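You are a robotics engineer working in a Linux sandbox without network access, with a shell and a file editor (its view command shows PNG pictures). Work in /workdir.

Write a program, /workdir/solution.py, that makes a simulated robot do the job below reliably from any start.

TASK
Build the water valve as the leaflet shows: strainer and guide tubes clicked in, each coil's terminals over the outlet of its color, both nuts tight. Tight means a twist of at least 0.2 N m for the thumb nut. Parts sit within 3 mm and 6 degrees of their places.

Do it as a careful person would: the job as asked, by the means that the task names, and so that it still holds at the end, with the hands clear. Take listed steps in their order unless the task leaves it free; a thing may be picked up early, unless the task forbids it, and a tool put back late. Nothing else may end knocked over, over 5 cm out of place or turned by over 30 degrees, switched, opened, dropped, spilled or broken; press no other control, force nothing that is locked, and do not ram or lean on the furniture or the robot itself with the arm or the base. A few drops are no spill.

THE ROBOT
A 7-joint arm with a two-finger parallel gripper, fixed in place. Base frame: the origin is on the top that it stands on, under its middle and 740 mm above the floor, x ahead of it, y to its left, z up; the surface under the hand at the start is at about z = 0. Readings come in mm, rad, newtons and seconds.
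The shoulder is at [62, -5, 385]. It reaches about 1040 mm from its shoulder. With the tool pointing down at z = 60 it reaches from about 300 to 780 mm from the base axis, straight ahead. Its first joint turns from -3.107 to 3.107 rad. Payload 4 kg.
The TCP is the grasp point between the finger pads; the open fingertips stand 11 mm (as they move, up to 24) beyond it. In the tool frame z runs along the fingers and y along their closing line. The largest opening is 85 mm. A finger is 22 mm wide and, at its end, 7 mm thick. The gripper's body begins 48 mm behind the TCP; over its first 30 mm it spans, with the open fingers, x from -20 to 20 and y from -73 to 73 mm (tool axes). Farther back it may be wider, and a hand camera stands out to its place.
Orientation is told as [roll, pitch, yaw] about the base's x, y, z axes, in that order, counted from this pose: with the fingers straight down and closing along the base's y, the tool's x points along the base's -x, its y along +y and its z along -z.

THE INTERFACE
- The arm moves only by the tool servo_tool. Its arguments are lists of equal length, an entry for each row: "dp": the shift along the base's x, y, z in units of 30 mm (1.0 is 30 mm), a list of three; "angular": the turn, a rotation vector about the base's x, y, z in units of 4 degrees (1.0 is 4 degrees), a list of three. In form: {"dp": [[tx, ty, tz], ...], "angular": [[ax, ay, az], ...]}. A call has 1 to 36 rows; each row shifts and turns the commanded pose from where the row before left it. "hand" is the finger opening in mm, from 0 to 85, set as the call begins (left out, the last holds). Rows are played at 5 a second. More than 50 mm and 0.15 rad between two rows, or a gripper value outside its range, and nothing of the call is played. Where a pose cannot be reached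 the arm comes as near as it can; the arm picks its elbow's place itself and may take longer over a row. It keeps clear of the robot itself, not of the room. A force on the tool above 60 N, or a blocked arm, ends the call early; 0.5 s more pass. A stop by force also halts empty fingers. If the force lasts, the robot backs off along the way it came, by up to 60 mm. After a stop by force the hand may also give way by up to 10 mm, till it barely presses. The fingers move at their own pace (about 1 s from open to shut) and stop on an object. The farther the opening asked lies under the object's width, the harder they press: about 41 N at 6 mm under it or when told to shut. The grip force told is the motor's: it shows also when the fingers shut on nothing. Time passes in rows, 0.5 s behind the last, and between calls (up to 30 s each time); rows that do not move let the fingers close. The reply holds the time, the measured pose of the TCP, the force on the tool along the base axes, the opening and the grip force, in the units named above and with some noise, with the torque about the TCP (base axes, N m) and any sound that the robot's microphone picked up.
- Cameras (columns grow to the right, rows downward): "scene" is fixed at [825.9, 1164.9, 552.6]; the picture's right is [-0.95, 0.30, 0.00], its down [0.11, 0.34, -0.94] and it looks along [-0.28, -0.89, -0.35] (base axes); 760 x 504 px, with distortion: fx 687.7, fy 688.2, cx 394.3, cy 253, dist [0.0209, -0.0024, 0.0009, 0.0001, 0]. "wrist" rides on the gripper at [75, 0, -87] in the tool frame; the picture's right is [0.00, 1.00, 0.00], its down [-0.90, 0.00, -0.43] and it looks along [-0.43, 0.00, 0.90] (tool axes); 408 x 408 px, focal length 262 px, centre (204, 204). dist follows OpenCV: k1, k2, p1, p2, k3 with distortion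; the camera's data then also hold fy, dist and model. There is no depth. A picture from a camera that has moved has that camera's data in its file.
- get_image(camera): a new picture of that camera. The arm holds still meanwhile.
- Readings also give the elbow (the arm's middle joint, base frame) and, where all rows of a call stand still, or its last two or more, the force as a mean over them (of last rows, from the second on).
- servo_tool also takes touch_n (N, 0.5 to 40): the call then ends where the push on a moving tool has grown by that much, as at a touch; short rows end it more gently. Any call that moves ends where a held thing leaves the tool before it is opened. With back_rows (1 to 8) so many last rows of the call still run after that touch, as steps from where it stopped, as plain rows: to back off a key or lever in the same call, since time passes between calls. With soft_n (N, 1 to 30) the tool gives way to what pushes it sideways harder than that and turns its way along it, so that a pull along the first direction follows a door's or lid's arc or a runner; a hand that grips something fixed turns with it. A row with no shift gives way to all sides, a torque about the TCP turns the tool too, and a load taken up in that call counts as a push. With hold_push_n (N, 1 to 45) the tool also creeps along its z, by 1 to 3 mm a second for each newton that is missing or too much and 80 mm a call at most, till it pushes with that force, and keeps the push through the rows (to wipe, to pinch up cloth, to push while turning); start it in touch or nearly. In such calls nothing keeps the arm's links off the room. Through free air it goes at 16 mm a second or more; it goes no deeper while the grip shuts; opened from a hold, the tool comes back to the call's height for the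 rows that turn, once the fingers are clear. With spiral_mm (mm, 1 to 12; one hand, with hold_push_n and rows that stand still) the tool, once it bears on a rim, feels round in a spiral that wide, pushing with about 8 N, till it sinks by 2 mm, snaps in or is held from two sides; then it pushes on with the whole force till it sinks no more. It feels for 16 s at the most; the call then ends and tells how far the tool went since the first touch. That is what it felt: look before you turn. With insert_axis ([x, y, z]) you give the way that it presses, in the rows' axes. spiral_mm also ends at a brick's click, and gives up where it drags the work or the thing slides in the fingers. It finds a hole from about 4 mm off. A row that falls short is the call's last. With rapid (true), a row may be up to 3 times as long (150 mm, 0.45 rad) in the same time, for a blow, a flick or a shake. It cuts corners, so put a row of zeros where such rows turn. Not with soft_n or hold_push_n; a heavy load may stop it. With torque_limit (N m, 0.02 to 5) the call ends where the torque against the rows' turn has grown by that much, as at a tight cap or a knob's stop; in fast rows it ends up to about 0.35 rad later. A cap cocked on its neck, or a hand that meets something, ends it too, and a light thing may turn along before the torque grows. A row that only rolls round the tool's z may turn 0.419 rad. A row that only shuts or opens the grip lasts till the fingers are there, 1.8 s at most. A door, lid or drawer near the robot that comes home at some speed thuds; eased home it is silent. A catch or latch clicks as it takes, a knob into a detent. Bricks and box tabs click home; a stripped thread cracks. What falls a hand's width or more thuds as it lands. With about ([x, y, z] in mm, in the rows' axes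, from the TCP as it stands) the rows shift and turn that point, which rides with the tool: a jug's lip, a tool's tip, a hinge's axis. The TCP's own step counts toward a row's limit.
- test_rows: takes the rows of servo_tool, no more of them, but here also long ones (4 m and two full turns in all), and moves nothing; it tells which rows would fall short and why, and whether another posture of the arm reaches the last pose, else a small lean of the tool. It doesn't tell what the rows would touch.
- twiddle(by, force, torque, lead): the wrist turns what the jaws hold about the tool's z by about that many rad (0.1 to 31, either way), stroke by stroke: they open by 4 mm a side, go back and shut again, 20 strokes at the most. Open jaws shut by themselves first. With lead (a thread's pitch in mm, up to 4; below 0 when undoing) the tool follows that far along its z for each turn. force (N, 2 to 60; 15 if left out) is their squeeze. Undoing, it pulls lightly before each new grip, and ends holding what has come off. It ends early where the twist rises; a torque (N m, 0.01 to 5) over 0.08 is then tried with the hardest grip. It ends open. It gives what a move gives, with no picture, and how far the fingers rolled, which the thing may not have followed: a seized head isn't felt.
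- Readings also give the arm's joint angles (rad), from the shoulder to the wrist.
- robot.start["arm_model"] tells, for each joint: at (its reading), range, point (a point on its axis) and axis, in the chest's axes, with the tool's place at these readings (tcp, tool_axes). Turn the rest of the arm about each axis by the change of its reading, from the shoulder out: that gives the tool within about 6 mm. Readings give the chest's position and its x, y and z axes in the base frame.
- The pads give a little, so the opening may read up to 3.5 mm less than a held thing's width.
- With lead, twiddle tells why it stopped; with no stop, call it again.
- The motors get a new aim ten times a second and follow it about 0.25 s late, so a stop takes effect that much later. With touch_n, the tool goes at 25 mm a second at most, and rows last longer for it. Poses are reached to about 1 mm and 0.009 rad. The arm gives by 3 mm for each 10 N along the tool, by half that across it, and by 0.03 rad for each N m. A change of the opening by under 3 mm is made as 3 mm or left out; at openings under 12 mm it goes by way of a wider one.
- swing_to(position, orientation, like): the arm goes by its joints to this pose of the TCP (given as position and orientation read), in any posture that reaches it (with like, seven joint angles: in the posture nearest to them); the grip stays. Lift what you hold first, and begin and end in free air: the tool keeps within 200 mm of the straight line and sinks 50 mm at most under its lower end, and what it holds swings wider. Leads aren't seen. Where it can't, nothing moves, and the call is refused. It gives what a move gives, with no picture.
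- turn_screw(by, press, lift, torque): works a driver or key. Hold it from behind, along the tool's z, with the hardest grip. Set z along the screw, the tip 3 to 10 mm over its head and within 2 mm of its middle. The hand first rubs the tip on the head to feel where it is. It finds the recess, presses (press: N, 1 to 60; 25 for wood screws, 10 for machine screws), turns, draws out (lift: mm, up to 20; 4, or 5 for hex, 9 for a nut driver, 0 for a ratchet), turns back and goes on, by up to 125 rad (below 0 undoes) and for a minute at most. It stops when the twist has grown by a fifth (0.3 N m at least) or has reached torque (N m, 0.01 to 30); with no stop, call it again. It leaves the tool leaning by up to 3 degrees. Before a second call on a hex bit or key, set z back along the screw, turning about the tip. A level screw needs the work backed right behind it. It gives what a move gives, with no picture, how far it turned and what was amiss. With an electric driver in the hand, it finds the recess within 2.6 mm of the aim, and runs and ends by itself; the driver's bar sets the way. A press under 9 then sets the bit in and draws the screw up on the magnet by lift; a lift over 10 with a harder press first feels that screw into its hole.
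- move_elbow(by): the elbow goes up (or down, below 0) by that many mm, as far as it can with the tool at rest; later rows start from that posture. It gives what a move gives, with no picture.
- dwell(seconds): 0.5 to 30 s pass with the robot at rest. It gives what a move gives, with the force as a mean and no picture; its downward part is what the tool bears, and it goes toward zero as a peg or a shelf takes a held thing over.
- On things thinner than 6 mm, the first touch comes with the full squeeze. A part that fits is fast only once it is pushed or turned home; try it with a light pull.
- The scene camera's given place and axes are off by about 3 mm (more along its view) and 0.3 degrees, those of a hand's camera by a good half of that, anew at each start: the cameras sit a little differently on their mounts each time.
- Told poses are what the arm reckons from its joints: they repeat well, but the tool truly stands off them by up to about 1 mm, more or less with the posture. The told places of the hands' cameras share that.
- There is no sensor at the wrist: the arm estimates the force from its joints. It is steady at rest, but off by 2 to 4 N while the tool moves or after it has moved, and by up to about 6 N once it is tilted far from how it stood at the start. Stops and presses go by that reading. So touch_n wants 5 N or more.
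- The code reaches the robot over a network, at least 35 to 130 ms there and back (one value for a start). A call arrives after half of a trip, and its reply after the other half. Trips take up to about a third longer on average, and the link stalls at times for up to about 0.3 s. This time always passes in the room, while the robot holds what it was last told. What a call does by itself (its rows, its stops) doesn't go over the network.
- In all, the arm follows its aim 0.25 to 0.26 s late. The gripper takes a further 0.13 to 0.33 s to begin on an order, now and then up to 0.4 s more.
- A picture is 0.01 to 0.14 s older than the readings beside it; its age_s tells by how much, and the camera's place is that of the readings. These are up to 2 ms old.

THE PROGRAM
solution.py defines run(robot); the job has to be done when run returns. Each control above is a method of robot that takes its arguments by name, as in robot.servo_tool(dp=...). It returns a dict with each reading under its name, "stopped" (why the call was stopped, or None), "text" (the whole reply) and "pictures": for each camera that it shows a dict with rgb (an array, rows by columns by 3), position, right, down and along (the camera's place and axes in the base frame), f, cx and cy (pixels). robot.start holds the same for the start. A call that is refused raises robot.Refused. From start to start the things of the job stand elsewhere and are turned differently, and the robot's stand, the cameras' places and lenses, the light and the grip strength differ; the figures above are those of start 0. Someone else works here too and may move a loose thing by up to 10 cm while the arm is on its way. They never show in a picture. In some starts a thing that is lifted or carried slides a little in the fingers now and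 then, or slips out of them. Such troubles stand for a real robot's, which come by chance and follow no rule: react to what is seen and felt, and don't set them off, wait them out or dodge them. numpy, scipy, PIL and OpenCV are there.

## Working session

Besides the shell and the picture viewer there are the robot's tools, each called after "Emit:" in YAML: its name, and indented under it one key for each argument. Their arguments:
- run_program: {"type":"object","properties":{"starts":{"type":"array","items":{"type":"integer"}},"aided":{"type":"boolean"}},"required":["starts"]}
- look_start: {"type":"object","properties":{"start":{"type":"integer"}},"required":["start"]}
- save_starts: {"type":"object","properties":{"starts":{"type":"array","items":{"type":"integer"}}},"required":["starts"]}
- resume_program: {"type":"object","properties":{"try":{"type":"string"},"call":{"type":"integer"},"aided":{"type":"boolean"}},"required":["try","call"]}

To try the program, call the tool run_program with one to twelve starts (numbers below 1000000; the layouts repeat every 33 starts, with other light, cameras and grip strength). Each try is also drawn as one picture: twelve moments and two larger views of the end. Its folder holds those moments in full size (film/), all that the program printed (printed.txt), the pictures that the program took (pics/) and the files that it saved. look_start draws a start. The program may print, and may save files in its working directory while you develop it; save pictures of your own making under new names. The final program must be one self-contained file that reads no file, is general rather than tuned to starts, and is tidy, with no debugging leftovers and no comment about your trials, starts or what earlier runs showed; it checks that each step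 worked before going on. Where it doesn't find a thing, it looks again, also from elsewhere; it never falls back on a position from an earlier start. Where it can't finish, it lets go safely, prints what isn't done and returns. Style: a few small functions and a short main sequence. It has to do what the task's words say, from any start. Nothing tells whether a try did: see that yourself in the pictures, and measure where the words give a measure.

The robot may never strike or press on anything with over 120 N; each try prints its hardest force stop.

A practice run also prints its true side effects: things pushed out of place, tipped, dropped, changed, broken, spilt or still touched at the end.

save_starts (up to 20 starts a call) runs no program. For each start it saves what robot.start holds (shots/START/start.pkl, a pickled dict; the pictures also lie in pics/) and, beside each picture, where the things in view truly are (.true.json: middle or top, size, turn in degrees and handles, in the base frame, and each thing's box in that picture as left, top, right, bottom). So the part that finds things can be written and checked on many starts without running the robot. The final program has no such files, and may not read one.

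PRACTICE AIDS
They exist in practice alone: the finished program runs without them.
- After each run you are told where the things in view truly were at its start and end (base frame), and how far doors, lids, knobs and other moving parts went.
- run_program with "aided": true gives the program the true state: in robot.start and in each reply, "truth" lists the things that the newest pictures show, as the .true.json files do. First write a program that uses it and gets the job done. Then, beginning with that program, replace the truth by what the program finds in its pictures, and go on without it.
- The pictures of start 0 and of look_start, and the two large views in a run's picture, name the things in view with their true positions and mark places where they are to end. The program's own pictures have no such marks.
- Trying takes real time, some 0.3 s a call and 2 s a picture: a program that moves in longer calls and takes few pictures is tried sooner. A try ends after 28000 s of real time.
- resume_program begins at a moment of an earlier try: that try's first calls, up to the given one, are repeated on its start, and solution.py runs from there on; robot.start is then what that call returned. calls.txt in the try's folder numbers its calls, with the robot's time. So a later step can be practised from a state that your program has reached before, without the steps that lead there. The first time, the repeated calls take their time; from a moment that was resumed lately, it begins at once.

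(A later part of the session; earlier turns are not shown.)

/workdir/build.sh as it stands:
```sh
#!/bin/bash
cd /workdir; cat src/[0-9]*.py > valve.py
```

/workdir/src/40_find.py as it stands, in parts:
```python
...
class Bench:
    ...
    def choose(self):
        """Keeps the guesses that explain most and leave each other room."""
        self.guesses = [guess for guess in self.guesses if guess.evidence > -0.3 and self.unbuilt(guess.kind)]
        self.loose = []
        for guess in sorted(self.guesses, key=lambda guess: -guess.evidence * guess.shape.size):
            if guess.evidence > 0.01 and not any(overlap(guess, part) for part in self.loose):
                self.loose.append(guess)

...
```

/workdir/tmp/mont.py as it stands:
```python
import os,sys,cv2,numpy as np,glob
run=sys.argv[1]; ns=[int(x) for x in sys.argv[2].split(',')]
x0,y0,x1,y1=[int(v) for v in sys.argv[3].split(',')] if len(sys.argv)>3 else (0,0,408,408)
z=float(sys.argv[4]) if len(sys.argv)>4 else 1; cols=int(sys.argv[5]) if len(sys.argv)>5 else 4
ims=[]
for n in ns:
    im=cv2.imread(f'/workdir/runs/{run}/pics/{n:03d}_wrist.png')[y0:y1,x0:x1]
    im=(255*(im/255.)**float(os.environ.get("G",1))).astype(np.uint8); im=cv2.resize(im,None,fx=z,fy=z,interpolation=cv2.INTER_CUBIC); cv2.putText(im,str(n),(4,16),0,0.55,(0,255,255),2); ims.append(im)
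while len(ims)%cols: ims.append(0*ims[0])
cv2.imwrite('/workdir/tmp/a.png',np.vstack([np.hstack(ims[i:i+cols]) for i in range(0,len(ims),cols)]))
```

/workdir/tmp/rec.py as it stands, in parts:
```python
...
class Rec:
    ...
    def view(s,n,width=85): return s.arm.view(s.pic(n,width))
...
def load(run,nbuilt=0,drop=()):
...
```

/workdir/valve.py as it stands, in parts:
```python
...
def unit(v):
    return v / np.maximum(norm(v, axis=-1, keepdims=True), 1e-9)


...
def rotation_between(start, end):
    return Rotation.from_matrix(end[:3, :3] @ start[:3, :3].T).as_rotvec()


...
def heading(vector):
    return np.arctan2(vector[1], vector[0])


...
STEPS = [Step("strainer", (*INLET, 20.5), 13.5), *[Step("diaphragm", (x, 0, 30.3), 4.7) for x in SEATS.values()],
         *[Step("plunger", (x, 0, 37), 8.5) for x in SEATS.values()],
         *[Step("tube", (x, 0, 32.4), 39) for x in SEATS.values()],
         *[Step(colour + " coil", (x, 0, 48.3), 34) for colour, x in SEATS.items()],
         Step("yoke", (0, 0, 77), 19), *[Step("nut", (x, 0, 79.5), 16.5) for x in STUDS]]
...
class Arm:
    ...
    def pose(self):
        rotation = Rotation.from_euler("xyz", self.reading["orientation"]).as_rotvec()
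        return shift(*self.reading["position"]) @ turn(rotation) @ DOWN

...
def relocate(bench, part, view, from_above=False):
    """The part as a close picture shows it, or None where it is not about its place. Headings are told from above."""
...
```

View /workdir/tmp/a.png

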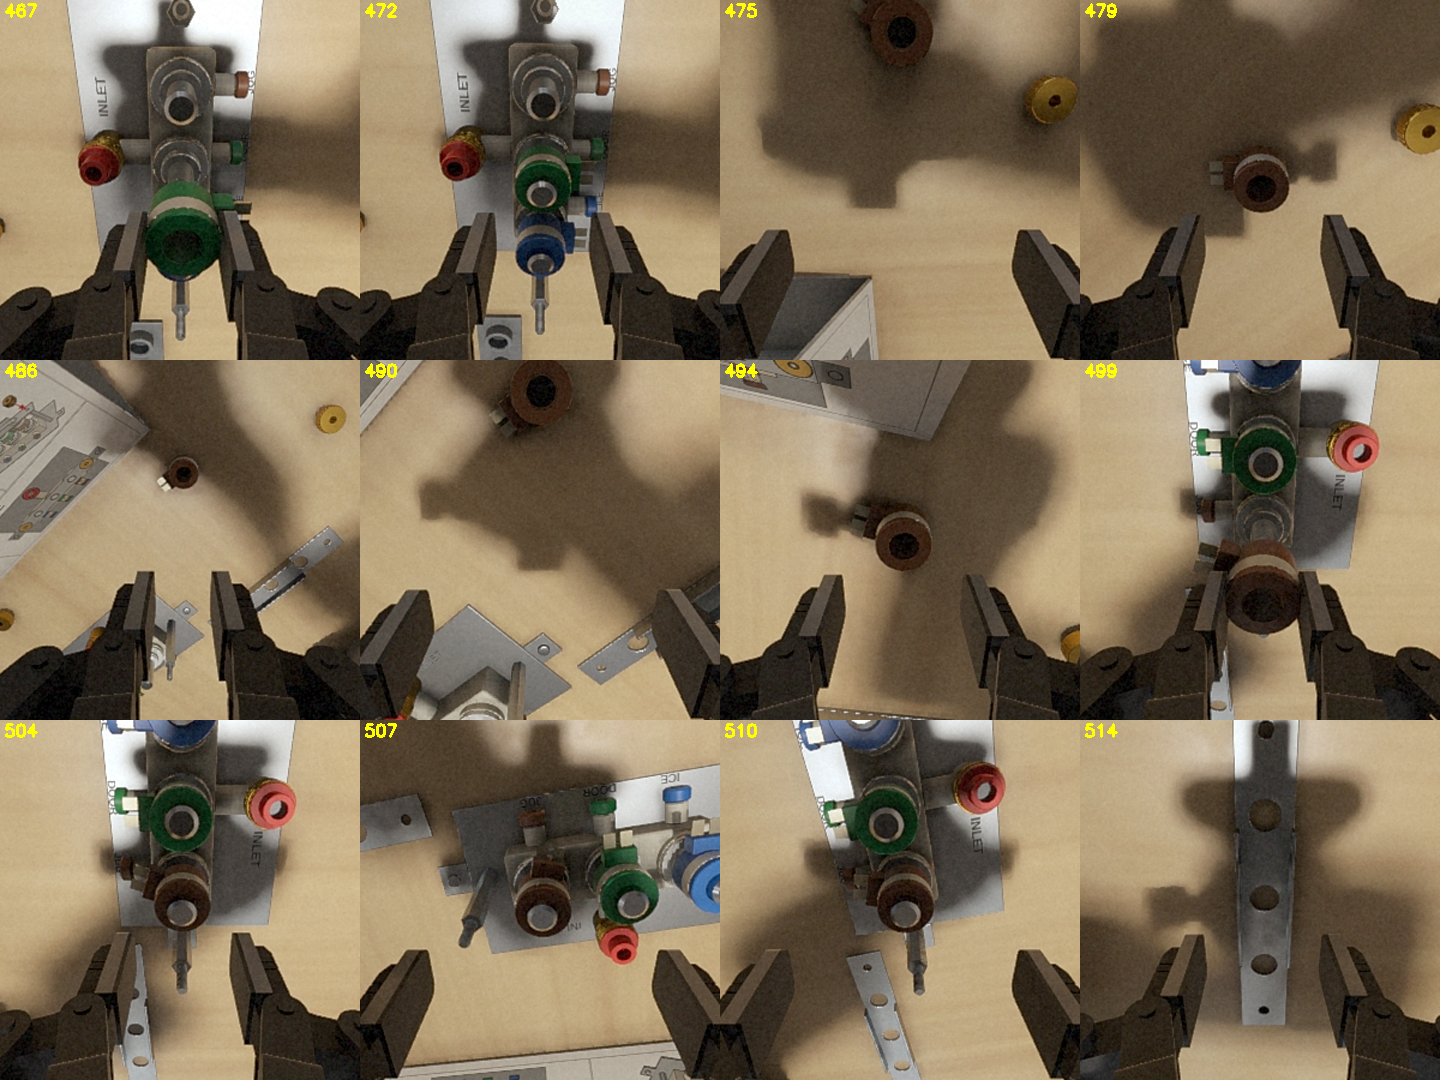

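```bash
cd /workdir && cat src/20_vision.py src/15_models.py; cat tmp/rec.py; cat tmp/r3.py; ls shots | tr '\n' ' ' | tail -c 400
```

```text
# ---------------------------------------------------------------- pictures

class Camera:
    """A pinhole camera; `free` is 1 where the hand is not in the way."""

    def __init__(self, picture):
        self.focal = np.array([picture["f"], picture.get("fy", picture["f"])])
        self.centre = np.array([picture["cx"], picture["cy"]]) - 0.5
        axes = np.array([picture[name] for name in ("right", "down", "along")]).T
        self.pose = shift(*picture["position"]) @ turn(Rotation.from_matrix(axes).as_rotvec())
        self.free = np.ones(picture["rgb"].shape[:2], np.float32)

    @property
    def eye(self):
        return self.pose[:3, 3]

    def at(self, pose):
        moved = copy.copy(self)
        moved.pose = pose
        return moved

    def project(self, points):
        local = (points - self.eye) @ self.pose[:3, :3]
        return local[..., :2] / np.maximum(local[..., 2:], 1) * self.focal + self.centre

    def ground(self, pixels, z):
        """Where the rays through these pixels meet the height z."""
        flat = (np.asarray(pixels, float) - self.centre) / self.focal
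        rays = np.concatenate([flat, np.ones_like(flat[..., :1])], -1) @ self.pose[:3, :3].T
        return self.eye + rays * (z - self.eye[2]) / np.minimum(rays[..., 2:], -1e-3)

    def pixel_size(self, point):
        return norm(point - self.eye, axis=-1) / self.focal[0]

    def cover(self, image, pieces, pose, border=2):
        """Blanks what these pieces of a shape cover in the image."""
        for piece in pieces:
            corners = apply(pose @ piece.pose, piece.hull)
            corners = corners[(corners - self.eye) @ self.pose[:3, 2] > 15]
            if len(corners):
                hull = cv2.convexHull(self.project(corners).round().astype(np.int32))
                cv2.fillConvexPoly(image, hull, 0)
                cv2.polylines(image, [hull], True, 0, 2 * border)

    def sees(self, points, others=()):
        seen = sample(self.free, self.project(points)) > 0.9
        for other in others:
            if seen.any():
                seen[seen] = ~other.hides(self.eye, points[seen])
        return seen


class View(Camera):
    """A picture with its camera."""

    def __init__(self, picture):
        super().__init__(picture)
        self.rgb = picture["rgb"].astype(np.float32)
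        if "dist" in picture:
            lens = np.array([[self.focal[0], 0, self.centre[0]], [0, self.focal[1], self.centre[1]], [0, 0, 1]])
            self.rgb = cv2.undistort(self.rgb, lens, np.asarray(picture["dist"], float))
        self.smooth = cv2.GaussianBlur(self.rgb, (0, 0), 0.6)
        level = np.log(self.smooth + 8)
        self.chroma = level[..., ::2] - level[..., 1:2]
        self.fields, self.paints = {}, {}

    def tell_paints(self, wood):
        """How well each pixel's colour goes with each paint. `wood` is the table's chroma in this camera."""
        red, blue = (self.chroma - wood).transpose(2, 0, 1)
        warm = red + 0.48 * blue
        light = (self.smooth[..., 1] + 8) / (cv2.medianBlur(self.rgb[..., 1].astype(np.uint8), 51) + 8.0)
        paints = {"red": ramp(warm, 0.25, 0.45),
                  "brown": ramp(warm, 0.04, 0.12) * ramp(warm, 0.5, 0.38) * ramp(blue, -0.4, -0.25),
                  "green": ramp(warm, -0.08, -0.2) * ramp(red, -0.05, -0.15) * ramp(blue, 0.25, 0.15),
                  "blue": ramp(blue, 0.35, 0.45),
                  "brass": ramp(blue, -0.17, -0.32) * ramp(red, -0.22, -0.12) * ramp(warm, 0.15, 0.05),
                  "white": ramp(blue, 0.05, 0.17) * ramp(blue, 0.48, 0.38) * ramp(abs(warm), 0.14, 0.07),
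                  "black": ramp(light, 0.85, 0.55) * ramp(abs(warm), 0.2, 0.1)}
        self.paints = {name: paint.astype(np.float32) for name, paint in paints.items()}

    def edge_field(self, blur):
        """Each pixel's edge as the cosine and sine of twice its direction, near 0 where there is no sharp edge."""
        if not self.fields:
            dx, dy = (cv2.Scharr(np.log(self.smooth + 30), -1, *order, scale=1 / 32) for order in ((1, 0), (0, 1)))
            shading = sum((cv2.GaussianBlur(slope, (0, 0), 3.5) ** 2).sum(2) for slope in (dx, dy))
            xx, yy, xy = (dx * dx).sum(2), (dy * dy).sum(2), (dx * dy).sum(2)
            sharp = ramp(shading / (xx + yy + 1e-9), 0.7, 0.25) * self.free / (xx + yy + 0.035 ** 2)
            self.fields[0] = np.dstack([(yy - xx) * sharp, -2 * xy * sharp])
        if blur not in self.fields:
            self.fields[blur] = cv2.GaussianBlur(self.fields[0], (0, 0), blur)
        return self.fields[blur]

    def without(self, things, covers=()):
        """The view with the edges of these things taken out of its edge field, but for those behind the covers."""
        field, expected = self.edge_field(0), np.zeros_like(self.edge_field(0))
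        for thing in things:
            if self.sees(thing.skin[::20]).any():
                others = [other for other in (*things, *covers) if other is not thing]
                points, along, _ = seen_edges(thing, self, others, 1.5)
                pixels = self.project(apply(thing.pose, points)).round().astype(int)
                for near in itertools.product((-1, 0, 1), repeat=2):
                    columns, rows = np.clip(pixels + near, 0, np.array(field.shape[1::-1]) - 1).T
                    expected[rows, columns] = doubled(along)
        rest = self.at(self.pose)
        rest.fields = {0: field - expected * np.maximum((field * expected).sum(2, keepdims=True), 0)}
        return rest


def doubled(along):
    """The cosine and sine of twice the angle of these directions."""
    return np.stack([along[:, 0] ** 2 - along[:, 1] ** 2, 2 * along[:, 0] * along[:, 1]], 1)


def sample(image, pixels):
    if not pixels.size:
        return np.zeros(pixels.shape[:-1] + image.shape[2:])
    grid = np.asarray(pixels, np.float32).reshape(-1, pixels.shape[-2], 2)
    return cv2.remap(image, grid, None, cv2.INTER_LINEAR).reshape(pixels.shape[:-1] + image.shape[2:])


def blobs(mask, least=3):
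    _, _, stats, centres = cv2.connectedComponentsWithStats(mask.astype(np.uint8))
    return centres[1:][stats[1:, cv2.CC_STAT_AREA] >= least]


def seen_edges(thing, view, others, spacing):
    """The thing's edge points (own frame) that nothing hides, their directions in the picture, and their share."""
    step = spacing * view.pixel_size(thing.middle)
    points, directions = thing.shape.outline(apply(inv(thing.pose), view.eye), step)
    placed = apply(thing.pose, points)
    along = view.project(apply(thing.pose, points + 0.01 * directions)) - view.project(placed)
    seen = view.sees(placed, others)
    return points[seen], unit(along[seen]), seen.sum() / max(len(seen), 1)


def edge_scores(thing, view, others=(), shifts=np.zeros((1, 3)), blur=0, spacing=2.0):
    """How well the thing's edges lie on the picture's for each shift, and the share and the number of them seen."""
    points, along, share = seen_edges(thing, view, others, spacing)
    if len(points) < 6:
        return np.zeros(len(shifts)), 0.0, 0
    placed, wanted = apply(thing.pose, points), doubled(along).ravel()
    sums = [sample(view.edge_field(blur), view.project(placed + some[:, None])).reshape(len(some), -1) @ wanted
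            for some in np.array_split(shifts, len(shifts) // 150 + 1)]
    return np.concatenate(sums) / len(points), share, len(points)


def square(reach, step):
    run = np.arange(-round(reach / step), round(reach / step) + 1) * step
    return np.array([(x, y, 0.0) for x in run for y in run])


def nearest_edges(view, pixels, across, reach):
    """How far across each point the clearest near edge lies in the picture, and how clear it is."""
    run = np.arange(-reach - 0.75, reach + 0.76, 0.25)
    line = pixels[:, None] + across[:, None] * run[:, None]
    beside = (across @ [[0, 1], [-1, 0]])[:, None]
    values = sum(sample(view.smooth, line + k * beside) for k in (-1, 0, 1)) / 3
    slope, run = norm(values[:, 4:] - values[:, :-4], axis=2), run[3:-3]
    before, here, after = slope[:, :-2], slope[:, 1:-1], slope[:, 2:]
    worth = ((here >= before) & (here > after)) * np.sqrt(here) * np.exp(-(run / reach) ** 2)
    best = np.arange(len(pixels)), worth.argmax(1)
    between = (before - after)[best] / np.minimum((before - 2 * here + after)[best], -1e-6) / 2
    strength = here[best] / (values.mean((1, 2)) + 30)
    return run[best[1]] + 0.25 * between, (worth[best] > 0) * strength ** 2 / (strength ** 2 + 0.08 ** 2)


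def slack(x=0.0, y=0.0, z=0.0, roll=0.0, pitch=0.0, yaw=0.0):
    """The ways in which a pose may be off, and by how much: one shift and turn to a row. Angles are in degrees."""
    rows = np.diag([x, y, z, rad(roll), rad(pitch), rad(yaw)])
    return rows[rows.any(1)]


def refine(thing, views, play, others=(), reaches=(3, 2, 1.5, 1.5), mount=slack(), spacing=2.0):
    """Moves a thing, within its `play`, till its edges lie on the pictures'.

    The camera may be off on its `mount`, too. Returns the thing and the camera's true pose in its told frame.
    """
    def moved(amounts):
        own, camera = amounts[:len(play)] @ play, amounts[len(play):] @ mount
        return thing.moved(own[:3], own[3:]), shift(*camera[:3]) @ turn(camera[3:])

    amounts = np.zeros(len(play) + len(mount))
    for reach in reaches:
        (now, offset), rows = moved(amounts), []
        nudged = [moved(amounts + step) for step in 0.01 * np.eye(len(amounts))]
        for view in views:
            camera = view.at(view.pose @ offset)
            points, along, _ = seen_edges(now, camera, others, spacing)
            if len(points) >= 6:
                across, pixels = along @ [[0, 1], [-1, 0]], camera.project(apply(now.pose, points))
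                slopes = [((view.at(view.pose @ nudge).project(apply(other.pose, points)) - pixels) * across).sum(1)
                          for other, nudge in nudged]
                rows.append(np.column_stack([*nearest_edges(view, pixels, across, reach), np.transpose(slopes) / 0.01]))
        if not rows:
            break
        table, step = np.vstack(rows), 0 * amounts
        gaps, clear, slopes = table[:, 0], table[:, 1], table[:, 2:]
        for _ in range(8):
            weighted = slopes.T * clear / (1 + ((gaps - slopes @ step) * 2.5 / reach) ** 2) ** 2
            step = np.linalg.solve(weighted @ slopes + np.eye(len(amounts)), weighted @ gaps - amounts)
        amounts += step
    return moved(amounts)


# ---------------------------------------------------------------- the things

# The valve's frame lies on the table under the middle seat: x runs along the seats, y towards the inlet.
SEATS = {"blue": -46.0, "green": 0.0, "brown": 46.0}
STUDS = (-84.0, 84.0)
INLET = (0.0, 52.0)


def valve_shape():
    pieces = [Box((-99.5, 99.5), (-49.5, 69.5), (0, 3)), Box((-67.7, 67.7), (-19.7, 19.7), (3, 28)),
              Ring(14, 3, 34, "brass", 9.5, shift(*INLET), "Tt"),
              Ring(7.5, -40, -19, None, 0, shift(0, 0, 15) @ turn(X * rad(90)), "")]
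    for colour, x in SEATS.items():
        outlet = shift(x, 0, 15) @ turn(X * rad(90))
        pieces += [Ring(17.6, 28, 35, None, 12.4, shift(x)), Ring(4.4, 28, 30, None, 0, shift(x), "T"),
                   Ring(7, 19, 35, None, 0, outlet, ""), Ring(8.1, 35, 41, colour, 0, outlet)]
    for x in STUDS:
        pieces += [Ring(5.5, 3, 76, None, 0, shift(x), "T"), Ring(2.9, 76, 96, None, 0, shift(x), ""),
                   Box(sorted(np.sign(x) * np.array([99.5, 122])), (-11.7, 11.7), (0, 3))]
    return Shape(*pieces)


def coil_shape(colour):
    """The terminals point along -y."""
    return Shape(Ring(14.6, 0, 14.7, colour, 7.7, rims="Bb"), Ring(15, 14.7, 23.3, None, 7.7, rims="B"),
                 Ring(14.9, 23.3, 27.5, colour, 7.7), Box((-9, 9), (-22.2, -11), (1.5, 11.7), colour),
                 Box((-7.8, -1.2), (-30.3, -22.2), (6, 7)), Box((1.2, 7.8), (-30.3, -22.2), (6, 7)))


# A part's frame lies under its axis, with z up as it sits in the valve.
SHAPES = {
    "strainer": Shape(Ring(8.5, 0, 14, None, rims="B"), Ring(12.8, 14, 17, "red"), Ring(8.2, 17, 28, "red", 4.7)),
    "diaphragm": Shape(Ring(12, 0, 2, "black"), Ring(7.8, 2, 15, "white", 5.5)),
    "plunger": Shape(Ring(4.75, 0, 2.3, "black", rims="B"), Ring(4.75, 2.3, 32), Ring(3.3, 32, 34, "white", rims="T")),
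    "tube": Shape(Ring(11.7, 0, 3.8, "white", 8.5, rims="Bb"), Ring(17, 3.8, 7.5, "white", 8.5, rims="TB"),
                  Ring(11.5, 7.5, 16, "white", rims="T"), Ring(7.2, 16, 49.5)),
    **{colour + " coil": coil_shape(colour) for colour in SEATS},
    "yoke": Shape(Box((-98, 98), (-14.7, 14.7), (0, 2.5), "white",
                      holes=[(x, 0, 8.4) for x in SEATS.values()] + [(x, 0, 3.8) for x in STUDS]),
                  Box((-40, 40), (-14.7, -13), (2.5, 14)), Box((-40, 40), (13, 14.7), (2.5, 14))),
    "nut": Shape(Ring(6, 0, 6.2, "brass", 3.3, rims="Bb"), Ring(12.1, 6.2, 17.2, "brass", 3.3)),
    "valve": valve_shape(),
    "holder": Shape(Box((-90, 90), (-22.5, 22.5), (0, 4.5), "white"), Ring(13, 4.5, 16, None, 9.5, shift(67.5)),
                    *[Ring(9, 4.5, 16, None, 5.5, shift(x)) for x in (-67.5, -22.5, 22.5)]),
    "leaflet": Shape(Box((-210, 210), (0, 300), (-3, 0), "white", turn(X * rad(62))), grain=20),
    "prop": Shape(Box((-205, 205), (30, 195), (0, 50)), Box((-205, 205), (75, 165), (50, 135)), grain=50),
    "wall": Shape(Box((-1500, 1500), (195, 700), (0, 1000)), grain=250),
    "stand": Shape(Box((-88, 124), (-134, 219), (68, 106)), Ring(108, 0, 68), grain=50),
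    "mast": Shape(Ring(58, 100, 1500, pose=shift(-53, 167)), grain=100),
}

DOWN = np.diag([-1.0, 1, -1, 1])
HAND = Shape(Ring(39, -190, -97), Ring(50, -350, -190),
             Box((-58, -35), (-16, 16), (-118, -79)), Box((35, 78), (-48, 48), (-166, -134)),
             Box((60, 95), (-16, 16), (-119, -81)), Box((35, 60), (-6, 6), (-128, -104)), grain=12)


def fingertip(width):
    """How far beyond the TCP the fingers end at this opening."""
    return np.sqrt(57 ** 2 - (width / 2 - 6) ** 2) - 32.8


@functools.cache
def fingers(width):
    """The pads, the links behind them and the palm, in the tool's frame."""
    tip, pad = fingertip(width), width / 2
    spans = [(11, pad, pad + 6.5, tip - 37.5, tip), (11, pad + 6.5, pad + 14, tip - 40, tip - 6),
             (14, pad + 1, pad + 19, tip - 58, tip - 35), (14, pad + 1, pad + 33, tip - 62, tip - 43),
             (20, pad * 0.6, pad + 16, tip - 75, tip - 53), (14, 30, 62 + pad / 4, -96, tip - 60)]
    return Shape(*[Box((-x, x), sorted((side * inner, side * outer)), (back, front))
                   for x, inner, outer, back, front in spans for side in (-1, 1)],
                 Box((-20, 20), (-42, 42), (-100, -47)), grain=6)


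def hand_skin(width):
    return np.vstack([fingers(round(width)).skin, HAND.skin])


# `least` is the match in a picture that speaks for a part. `tilts` are those of its axis at which it can rest, in degrees:
# upright, on its side, and others. Only the first `usual` ones are looked for as long as no such part has fallen.
Part = collections.namedtuple("Part", "count paint least tilts usual")
PARTS = {**{colour + " coil": Part(1, colour, 0.36, (0, 90, 115, 180), 1) for colour in SEATS},
         "strainer": Part(1, "red", 0.36, (0, 110, 73, 180), 2), "nut": Part(2, "brass", 0.36, (0, 90, 45, 180), 1),
         "tube": Part(3, "white", 0.33, (0, 103, 36, 180), 2), "yoke": Part(1, "white", 0.4, (0,), 1),
         "holder": Part(1, "white", 0.45, (0,), 1), "diaphragm": Part(3, "white", 0.5, (0, 30, 108, 180), 1),
         "plunger": Part(3, None, 0.38, (0, 90), 2)}
CLEAR = 0.45  # a match that leaves no doubt

# Where the pads may take a part: its width there, the stretch of its axis that is so wide, and the height that the
# pads must stay above. A part goes into the valve by its first hold.
Hold = collections.namedtuple("Hold", "width low high above", defaults=[-99])
HOLDS = {**{colour + " coil": [Hold(30, 0, 27.5, 15), Hold(30, 0, 27.5)] for colour in SEATS},
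         "strainer": [Hold(16.4, 17, 28, 18.5), Hold(25.6, 14, 17)],
         "diaphragm": [Hold(15.6, 2, 15, 8), Hold(15.6, 2, 15, 3.5), Hold(24, 0, 2)],
         "plunger": [Hold(9.5, 0, 32, 20), Hold(9.5, 0, 32, 26.5), Hold(9.5, 0, 32)],
         "tube": [Hold(14.4, 16, 49.5, 18), Hold(34, 3.8, 7.5)],
         "yoke": [Hold(29.4, 0, 14, 3), Hold(29.4, 0, 14)], "nut": [Hold(24.2, 6.2, 17.2, 4), Hold(24.2, 6.2, 17.2)]}

# The leaflet's steps: each part, its place in the valve's frame, and how far above that it is still clear.
Step = collections.namedtuple("Step", "kind place entry")
STEPS = [Step("strainer", (*INLET, 20.5), 13.5), *[Step("diaphragm", (x, 0, 30.3), 4.7) for x in SEATS.values()],
         *[Step("plunger", (x, 0, 37), 8.5) for x in SEATS.values()],
         *[Step("tube", (x, 0, 32.4), 39) for x in SEATS.values()],
         *[Step(colour + " coil", (x, 0, 48.3), 34) for colour, x in SEATS.items()],
         Step("yoke", (0, 0, 77), 19), *[Step("nut", (x, 0, 79.5), 16.5) for x in STUDS]]

# A light push leaves these parts so far above their places; they are then pressed or screwed home.
PROUD = {"strainer": 5, "tube": 3, "nut": 6}
TIGHT = 0.25  # N m, with a margin on what the task asks
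LEAD = 1.0  # how far a nut sinks with each turn
"""offline reconstruction of an unlogged run from its pictures"""
from offv import *
import valve as M, json, glob, types, time
M.DEV=lambda *a:None
class Rec:
    def __init__(s,run):
        s.run=run; s.st=start(int(run.split('start')[1])); s.arm=Arm(types.SimpleNamespace(start=s.st,Refused=KeyError))
        s.mount=inv(s.arm.pose)@Camera(s.st['pictures']['wrist']).pose
    def pic(s,n,width=85):
        p=json.load(open(f'/workdir/runs/{s.run}/pics/{n:03d}_wrist.json')); p['rgb']=cv2.imread(f'/workdir/runs/{s.run}/pics/{n:03d}_wrist.png')[...,::-1].copy()
        tool=Camera(p).pose@inv(s.mount); q=s.arm.joints.posture(tool,[])
        s.arm.reading={**s.st,'position':tool[:3,3].tolist(),'orientation':Rotation.from_matrix((tool@DOWN)[:3,:3]).as_euler('xyz').tolist(),'width':width,'joint angles':(q if q is not None else s.arm.joints.rough(tool)).tolist()}
        return p
    def view(s,n,width=85): return s.arm.view(s.pic(n,width))
    def set_up(s,ns):
        it=iter(ns); old=M.go_to_any; M.go_to_any=lambda *a:None
        s.arm.robot.get_image=lambda camera:{'pictures':{'wrist':s.pic(next(it))}}
        s.bench=set_up(s.arm); M.go_to_any=old; return s.bench
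def show(b): print([f'{t.kind}{t.middle.round()} t{np.degrees(t.tilt):.0f} e{t.evidence:.2f}' for t in b.loose])
def load(run,nbuilt=0,drop=()):
    r=Rec(run); r.arm.offset,r.arm.wood,vp,lp,G=pickle.load(open(f'/workdir/tmp/s_{run}.pkl','rb'))
    b=Bench(Thing('valve',vp),Thing('leaflet',lp))
    for k,p,e in G:
        t=Thing(k,p); t.evidence=e
        if not any(norm(t.middle[:2]-d)<25 for d in drop): b.guesses.append(t)
    for s in STEPS[:nbuilt]: b.built[s]=Thing(s.kind,vp@shift(*s.place))
    b.choose(); b.unseen*=0.03; r.bench=b; return r,b
from rec import *
import sys
import os
run=sys.argv[1]; r=Rec(run); ns=sorted(int(os.path.basename(f)[:-10]) for f in glob.glob(f'runs/{run}/pics/*_wrist.png'))[1:]
b=r.set_up(ns[:3]); print(b.valve.middle,b.room[0].middle)
for n in ns[3:int(sys.argv[2])]: b.take_in(r.view(n))
show(b)
pickle.dump((r.arm.offset,r.arm.wood,b.valve.pose,b.room[0].pose,[(t.kind,t.pose,t.evidence) for t in b.guesses]),open(f'tmp/s_{run}.pkl','wb'))
0 1 10 100 1003 101 1016 102 1020 1022 1023 103 104 1049 105 1056 106 107 108 1085 109 11 110 111 112 113 114 115 116 117 118 119 12 120 121 122 123 124 125 126 127 128 129 13 130 131 132 133 134 135 136 137 138 139 14 140 141 142 143 144 145 146 147 148 149 15 150 151 152 153 154 155 156 157 158 159 16 17 18 19 2 20 21 22 23 24 25 26 27 28 29 3 30 31 32 4 5 6 7 8 9 
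```

Emit:
save_starts:
  starts: [1095]

```text
shots/1095: start.pkl, pics/000_scene.true.json, pics/000_wrist.true.json
```

```bash
cd /workdir && export PYTHONPATH=$PYTHONPATH:tmp && ./build.sh && python tmp/r3.py 046_start1095 4 && cat src/40_find.py && cat > tmp/r15.py <<'E'
from rec import *
r,b=load('046_start1095',13); b.guesses=[]; b.choose()
print('valve yaw',np.degrees(heading(b.valve.pose[:3,0])).round(1))
s=STEPS[12]; p=b.built[s]
for n,w in ((504,39),(507,85),(510,85),(533,29),(538,38)):
    v=r.view(n,w)
    ang=np.degrees(np.arccos(unit(v.eye-p.middle)[2]))
    for fa in (False,True):
        f=relocate(b,p,v,fa)
        print(n,fa,'-' if not f else 'yaw %.1f tilt %.1f score %.2f off %s slant %.0f'%(np.degrees(rotation_between(p.pose,f.pose)[2]),np.degrees(f.tilt),f.score,(f.middle-p.middle).round(1),ang))
E
python tmp/r15.py; G=0.5 python tmp/mont.py 046_start1095 475,479,490,494,499,504,507,510 104,24,304,324 1.8 4
```

```text
[ 299.95 -295.13   48.  ] [ 267.44 -495.69  131.74]
['green coil[ 243. -178.   14.] t0 e0.60', 'tube[ 303. -113.   13.] t103 e0.45', 'tube[ 472. -262.   13.] t103 e0.42', 'plunger[ 347. -338.   20.] t0 e0.60', 'nut[ 369. -454.    9.] t0 e0.60', 'diaphragm[ 498. -160.    8.] t0 e0.10', 'holder[ 570. -335.    8.] t0 e0.01', 'tube[ 111. -238.   13.] t103 e0.01']


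# ---------------------------------------------------------------- finding things

def best_shifts(guesses, view, shifts, others=(), blur=1.0, spacing=3.0):
    """The guesses, each shifted to where its edges lie best on the picture's; those that explain most come first."""
    tried = []
    for guess in guesses:
        scores, _, count = edge_scores(guess, view, others, apply(turn(Z * heading(guess.pose[:, 0])), shifts), blur, spacing)
        offset = apply(turn(Z * heading(guess.pose[:, 0])), shifts[scores.argmax()])
        tried.append(((scores.max() - 0.15) * count, guess.moved(offset)))
    return [thing for gain, thing in sorted(tried, key=lambda entry: -entry[0]) if gain > 0]


def clearest(things, view, play):
    """Refines the things and gives the one that fits best, if it fits well."""
    fitted = [refine(thing, [view], play)[0] for thing in things]
    rated = [(np.sqrt(share) * scores[0], thing) for thing in fitted for scores, share, _ in [edge_scores(thing, view)]]
    score, thing = max(rated, key=lambda entry: entry[0], default=(0, None))
    return thing if score > 0.3 else None


def find_valve(view):
    """Tries the valve's body at every blue or green spot, taking that for one of its outlets."""
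    red, green, blue = np.log(view.smooth + 20).transpose(2, 0, 1)
    masks = {"green": green - np.maximum(red, blue) > 0.08, "blue": (blue - red > 0.4) & (blue > green)}
    guesses = [Thing("valve", shift(*spot[:2]) @ turn(Z * yaw) @ shift(-SEATS[colour], 39))
               for colour, mask in masks.items() for spot in view.ground(blobs(mask), 17) if 150 < norm(spot[:2]) < 850
               for yaw in rad(np.arange(0, 360, 5))]
    facing = [guess for guess in guesses if guess.pose[:3, 1] @ unit(guess.pose[:3, 3]) > -0.1]
    return clearest(best_shifts(facing, view, square(9, 3))[:6], view, slack(10, 10, yaw=5))


def find_near(thing, view, reach, step, angle):
    """Looks for a large thing about a guess of its pose, so many mm and degrees to either side."""
    guesses = [thing.moved(0, Z * yaw) for yaw in rad(np.arange(-angle, angle + 1, 2))]
    return clearest(best_shifts(guesses, view, square(reach, step), blur=1.2)[:2], view, slack(10, 10, yaw=5))


def toppled(part):
    """Whether it is a plunger on its side. Its bright end then mirrors the table, and only the black tip tells its way."""
    return part.kind == "plunger" and part.tilt > 1


def paint_score(part, view, others):
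    """How well the picture has the part's colours where the part would show them."""
    shares = []
    for paint, points in part.shape.paints[:1 if toppled(part) else None]:
        points = apply(part.pose, points)
        points = points[view.sees(points, [part, *others])]
        if len(points) > 5:
            shares.append(sample(view.paints[paint], view.project(points)).mean())
    return np.mean(shares) if shares else 0.3


def match(part, view, others, leeway=0):
    """How well a part matches a picture, within some leeway, and how much that picture has to say about it."""
    size = view.pixel_size(part.middle)
    if size > 2.2 or not view.sees(apply(part.pose, part.shape.skin[::40])).any():
        return 0.0, 0.0
    shifts = square(leeway, 0.7 * size)
    scores, share, _ = edge_scores(part, view, others, shifts)
    paint = paint_score(part.moved(shifts[scores.argmax()]), view, others)
    return scores.max() * (0.3 + 0.7 * ramp(paint, 0, 0.6)), ramp(share, 0.3, 1) ** 2 / max(size, 0.7) ** 2


@functools.cache
def resting(kind, tilt):
    """The part's pose as it rests over the origin with its axis tilted by so many degrees."""
    pose = turn(X * rad(tilt))
    lowest = apply(pose @ turn(Z * np.pi), SHAPES[kind].skin)[:, 2].min()
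    return shift(*-apply(pose, SHAPES[kind].middle)[:2], -lowest) @ pose


def has_heading(part):
    return part.kind in ("yoke", "holder") or "coil" in part.kind or 0.1 < part.tilt < 3


def spots(view, kind, known, fallen):
    """Pixels, the likeliest first, with this colour and with edges in several directions, outside the known things."""
    free = view.free.copy()
    for thing in known:
        on_plate = thing.kind in ("valve", "holder") and SHAPES[kind].size < 25
        view.cover(free, thing.shape.pieces[int(on_plate):], thing.pose, 3)
    paints = {paint for paint, _ in SHAPES[kind].paints} if fallen and PARTS[kind].paint else {PARTS[kind].paint}
    colour = functools.reduce(np.maximum, (view.paints.get(paint, 1) for paint in paints))
    field = view.edge_field(0) * (ramp(norm(view.edge_field(0), axis=2), 0.25, 0.6) * free)[..., None]
    size = 4 / view.pixel_size(view.ground(view.centre, 0))
    corner = cv2.GaussianBlur(norm(field, axis=2), (0, 0), size) - norm(cv2.GaussianBlur(field, (0, 0), size), axis=2)
    level = cv2.GaussianBlur(corner * free * colour, (0, 0), size)
    while level.max() > 0.025:
        pixel = cv2.minMaxLoc(level)[3]
        cv2.circle(level, pixel, round(5 * size), 0, -1)
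        yield np.array(pixel)


def collide(one, other):
    return min(clearance(one.skin[::4], [other], 1), clearance(other.skin[::4], [one], 1)) < -2.5


def overlap(one, other):
    """Whether two things claim the same room. A doubtful one must also keep out of a larger loose one's bounds."""
    small, large = sorted((one, other), key=lambda thing: thing.shape.size)
    if norm(small.middle - large.middle) > small.shape.size + large.shape.size:
        return False
    doubtful = small.kind == large.kind or small.evidence < 0.25 and large.evidence > 0
    return doubtful and large.shape.bounds.distance(apply(inv(large.pose), small.middle)) < 0 or collide(small, large)


class Bench:
    """What is known of the things on the table."""

    def __init__(self, valve, leaflet):
        self.valve, self.built, self.tight, self.loose = valve, {}, set(), []
        self.room = [leaflet, Thing("prop", leaflet.pose), Thing("wall", leaflet.pose),
                     Thing("stand", np.eye(4)), Thing("mast", np.eye(4))]
        self.guesses, self.views, self.fallen = [], [], set()
        self.propped = None  # a kind of part that is looked for at every tilt, as it may lean on something
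        # The field is watched in wide cells on the table and in small ones on the valve, which want a closer look.
        wide = apply(valve.pose, square(600, 40)) * (1, 1, 0) + Z * 15
        wide = np.array([cell for cell in wide[self.within(wide, 0.94)] if clearance(cell[None], self.room) > 10])
        small = apply(valve.pose, [(x, y, 0) for x in range(-108, 109, 18) for y in range(-54, 73, 18)])
        self.cells = np.vstack([wide, small + np.outer(self.floor(small) + 5, Z)])
        self.near = np.repeat([370, 240], [len(wide), len(small)])
        self.unseen = np.repeat([1, 0.25], [len(wide), len(small)])

    @property
    def assembly(self):
        return [self.valve, *self.built.values()]

    @property
    def things(self):
        return self.assembly + self.room + self.loose

    def within(self, points, share=1.0):
        """Whether points lie in the field about the valve in which parts are looked for, or in its inner share."""
        return norm(apply(inv(self.valve.pose), points)[..., :2] / (560, 390), 4, axis=-1) < share

    def besides(self, part):
        return [thing for thing in self.things if thing is not part and (thing not in self.loose or not overlap(thing, part))]

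    def floor(self, points):
        """The height of the table, the valve or the holder's plate under each of the points."""
        heights = np.zeros(len(points))
        for thing in self.assembly + [part for part in self.loose if part.kind == "holder"]:
            for piece in thing.shape.pieces[:1 if thing.kind == "holder" else None]:
                pose = thing.pose @ piece.pose
                z = apply(pose, piece.hull)[:, 2]
                over = piece.distance(apply(inv(pose), points * (1, 1, 0) + Z * z.mean())) <= 0
                heights = np.maximum(heights, over * z.max())
        return heights

    def coverage(self, camera):
        """How well a camera shows each cell of the field."""
        seen = camera.sees(self.cells, self.assembly + self.room)
        return seen * ramp(norm(self.cells - camera.eye, axis=1) / self.near, 1.45, 1)

    def weigh(self, part, view):
        score, weight = match(part, view, self.besides(part), leeway=3)
        part.evidence = min(part.evidence + weight * (score - PARTS[part.kind].least), 0.6)
        return score

    def rests(self, view, kind, pixel):
        """The ways in which a part of this kind may rest at this pixel, but for its heading."""
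        spec, heights = PARTS[kind], np.arange(0, 100 if kind in self.fallen else 5, 1.5)
        tilts = spec.tilts[:None if kind in self.fallen else spec.usual]
        for tilt in sorted({*tilts, *range(22, 180, 23)}) if kind == self.propped else tilts:
            rolls = np.linspace(76, 284, 7) if "coil" in kind and tilt not in (0, 115, 180) else [0]
            parts = [Thing(kind, resting(kind, tilt) @ turn(Z * roll)) for roll in rad(rolls)]
            under = self.floor(view.ground(pixel, heights[:, None] + parts[0].middle[2])) * (kind != "holder")
            for floor in set(under[abs(under - heights) < 1].round()) or [0]:
                yield [part.moved((*view.ground(pixel, part.middle[2] + floor)[:2], floor)) for part in parts], floor

    def search(self, view, kind, pixel):
        """The best match near this pixel for each way in which a part of this kind may rest."""
        for parts, floor in self.rests(view, kind, pixel):
            size, others = view.pixel_size(parts[0].middle), self.assembly if kind in self.fallen else ()
            others = [thing for thing in others if norm(thing.middle - parts[0].middle) < thing.shape.size + 30]
            if SHAPES[kind].size > 50:
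                shifts = np.array([(x, y, 0) for x in np.arange(-96, 97, 4) for y in np.arange(-21, 22, 3)])
                guesses = [parts[0].moved(0, Z * yaw) for yaw in rad(np.arange(0, 180 if kind == "yoke" else 360, 4))]
                guesses = best_shifts(guesses, view, shifts, blur=1.5, spacing=7)[:3]
                guesses = best_shifts(guesses, view, square(3, size))
            else:
                yaws = rad(np.arange(0, 360 if has_heading(parts[0]) else 1, 15))
                guesses = [part.moved(0, Z * yaw) for part in parts for yaw in yaws]
                guesses = best_shifts(guesses, view, square(16, max(1.7 * size, 1.5)))
            for guess in guesses[:1]:
                step = (self.floor(guess.middle[None])[0] - floor) * (kind != "holder")
                guess = guess.moved(Z * step * (abs(step) < 5))
                play = slack(4, 4, 1, 6, 6, 8) if kind == self.propped else slack(4, 4, yaw=8 * has_heading(guess))
                yield refine(guess, [view], play, others)[0]

    def choose(self):
        """Keeps the guesses that explain most and leave each other room."""
        self.guesses = [guess for guess in self.guesses if guess.evidence > -0.3 and self.unbuilt(guess.kind)]
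        self.loose = []
        for guess in sorted(self.guesses, key=lambda guess: -guess.evidence * guess.shape.size):
            if guess.evidence > 0.01 and not any(overlap(guess, part) for part in self.loose):
                self.loose.append(guess)

    def unbuilt(self, kind):
        return PARTS[kind].count - sum(step.kind == kind for step in self.built)

    def missing(self, kind, evidence=0.2):
        return self.unbuilt(kind) - sum(part.kind == kind and part.evidence > evidence for part in self.loose)

    def hint(self, kind):
        """The best guess of this kind at a place where nothing is known to be, or None."""
        known = [part for part in self.loose if part.evidence > 0.06]
        hints = [guess for guess in self.guesses if guess.kind == kind and guess.evidence > 0.02
                 and not any((overlap if part.kind == kind else collide)(guess, part) for part in known)]
        return max(hints, key=lambda guess: guess.evidence, default=None)

    def take_in(self, view):
        """Weighs what is known against a new picture, and looks for further parts in it."""
        view = view.without(self.assembly)
        self.views = self.views[-12:] + [view]
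        self.unseen *= 0.2 ** self.coverage(view)
        scores = {guess: self.weigh(guess, view) for guess in self.guesses}
        self.choose()
        for kind in PARTS:
            fallen = kind in self.fallen
            known = [part for part in self.loose if part.evidence > 0.2 or scores.get(part, 1) > PARTS[part.kind].least + 0.1]
            known = [part for part in known if part.kind != "holder"] if fallen else known + self.assembly
            for pixel in itertools.islice(spots(view, kind, known + self.room, fallen), 12 * (self.missing(kind) > 0)):
                place, fresh = view.ground(pixel, 12), [p for p in self.loose if p.kind == kind and p not in scores]
                if view.pixel_size(place) < 2 and self.within(place, 1 + 0.3 * fallen) and clearance(place[None], fresh, 20) > 15:
                    for part in self.search(view, kind, pixel):
                        if not any(overlap(part, thing) for thing in self.assembly + self.room):
                            self.consider(part, view)
            if fallen and self.missing(kind) > 0:
                self.try_seats(kind, view)

    def try_seats(self, kind, view):
        """Looks whether a part has fallen right into an empty place of its kind."""
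        for step in STEPS:
            if step.kind == kind and step not in self.built:
                part = Thing(kind, raised(self.valve.pose @ shift(*step.place), PROUD.get(kind, 0)))
                guesses = [part.moved(0, Z * yaw) for yaw in rad(range(0, 360 if "coil" in kind else 1, 10))]
                for guess in best_shifts(guesses, view, square(1, 1), self.assembly)[:1]:
                    self.consider(guess, view)

    def consider(self, part, view):
        score, weight = match(part, view, self.besides(part))
        if weight and score > PARTS[part.kind].least - 0.04:
            part.evidence = -0.1 * (part.kind == self.propped)  # among so many poses, some match by chance
            for earlier in self.views:
                self.weigh(part, earlier)
            self.guesses.append(part)
            self.choose()

    def forget(self, part):
        """Drops a part that leaves its place, and the pictures that show it there."""
        self.guesses = [guess for guess in self.guesses if guess is not part and not overlap(guess, part)]
        self.views = []
        self.choose()

    def lose(self, part):
        """Notes that a part is to be looked for about the place where it was."""
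        self.forget(part)
        self.unseen += 3 * np.exp(-(norm((self.cells - part.middle)[:, :2], axis=1) / 130) ** 2)

    def add(self, part):
        part.evidence = 0.3
        self.guesses.append(part)
        self.choose()
valve yaw -179.9
504 False yaw -13.0 tilt 0.0 score 0.44 off [-0.1 -0.2 -0.1] slant 25
504 True yaw -18.4 tilt 0.0 score 0.49 off [-0.1 -0.3 -0.2] slant 25
507 False yaw -17.7 tilt 0.0 score 0.51 off [ 0.2 -0.6 -0.2] slant 25
507 True yaw -17.8 tilt 0.0 score 0.51 off [ 0.2 -0.6 -0.2] slant 25
510 False yaw -2.0 tilt 0.0 score 0.46 off [-0.1 -0.1 -0.1] slant 25
510 True yaw -17.9 tilt 0.0 score 0.54 off [-0.1 -0.2 -0.1] slant 25
533 False -
533 True -
538 False -
538 True -
```

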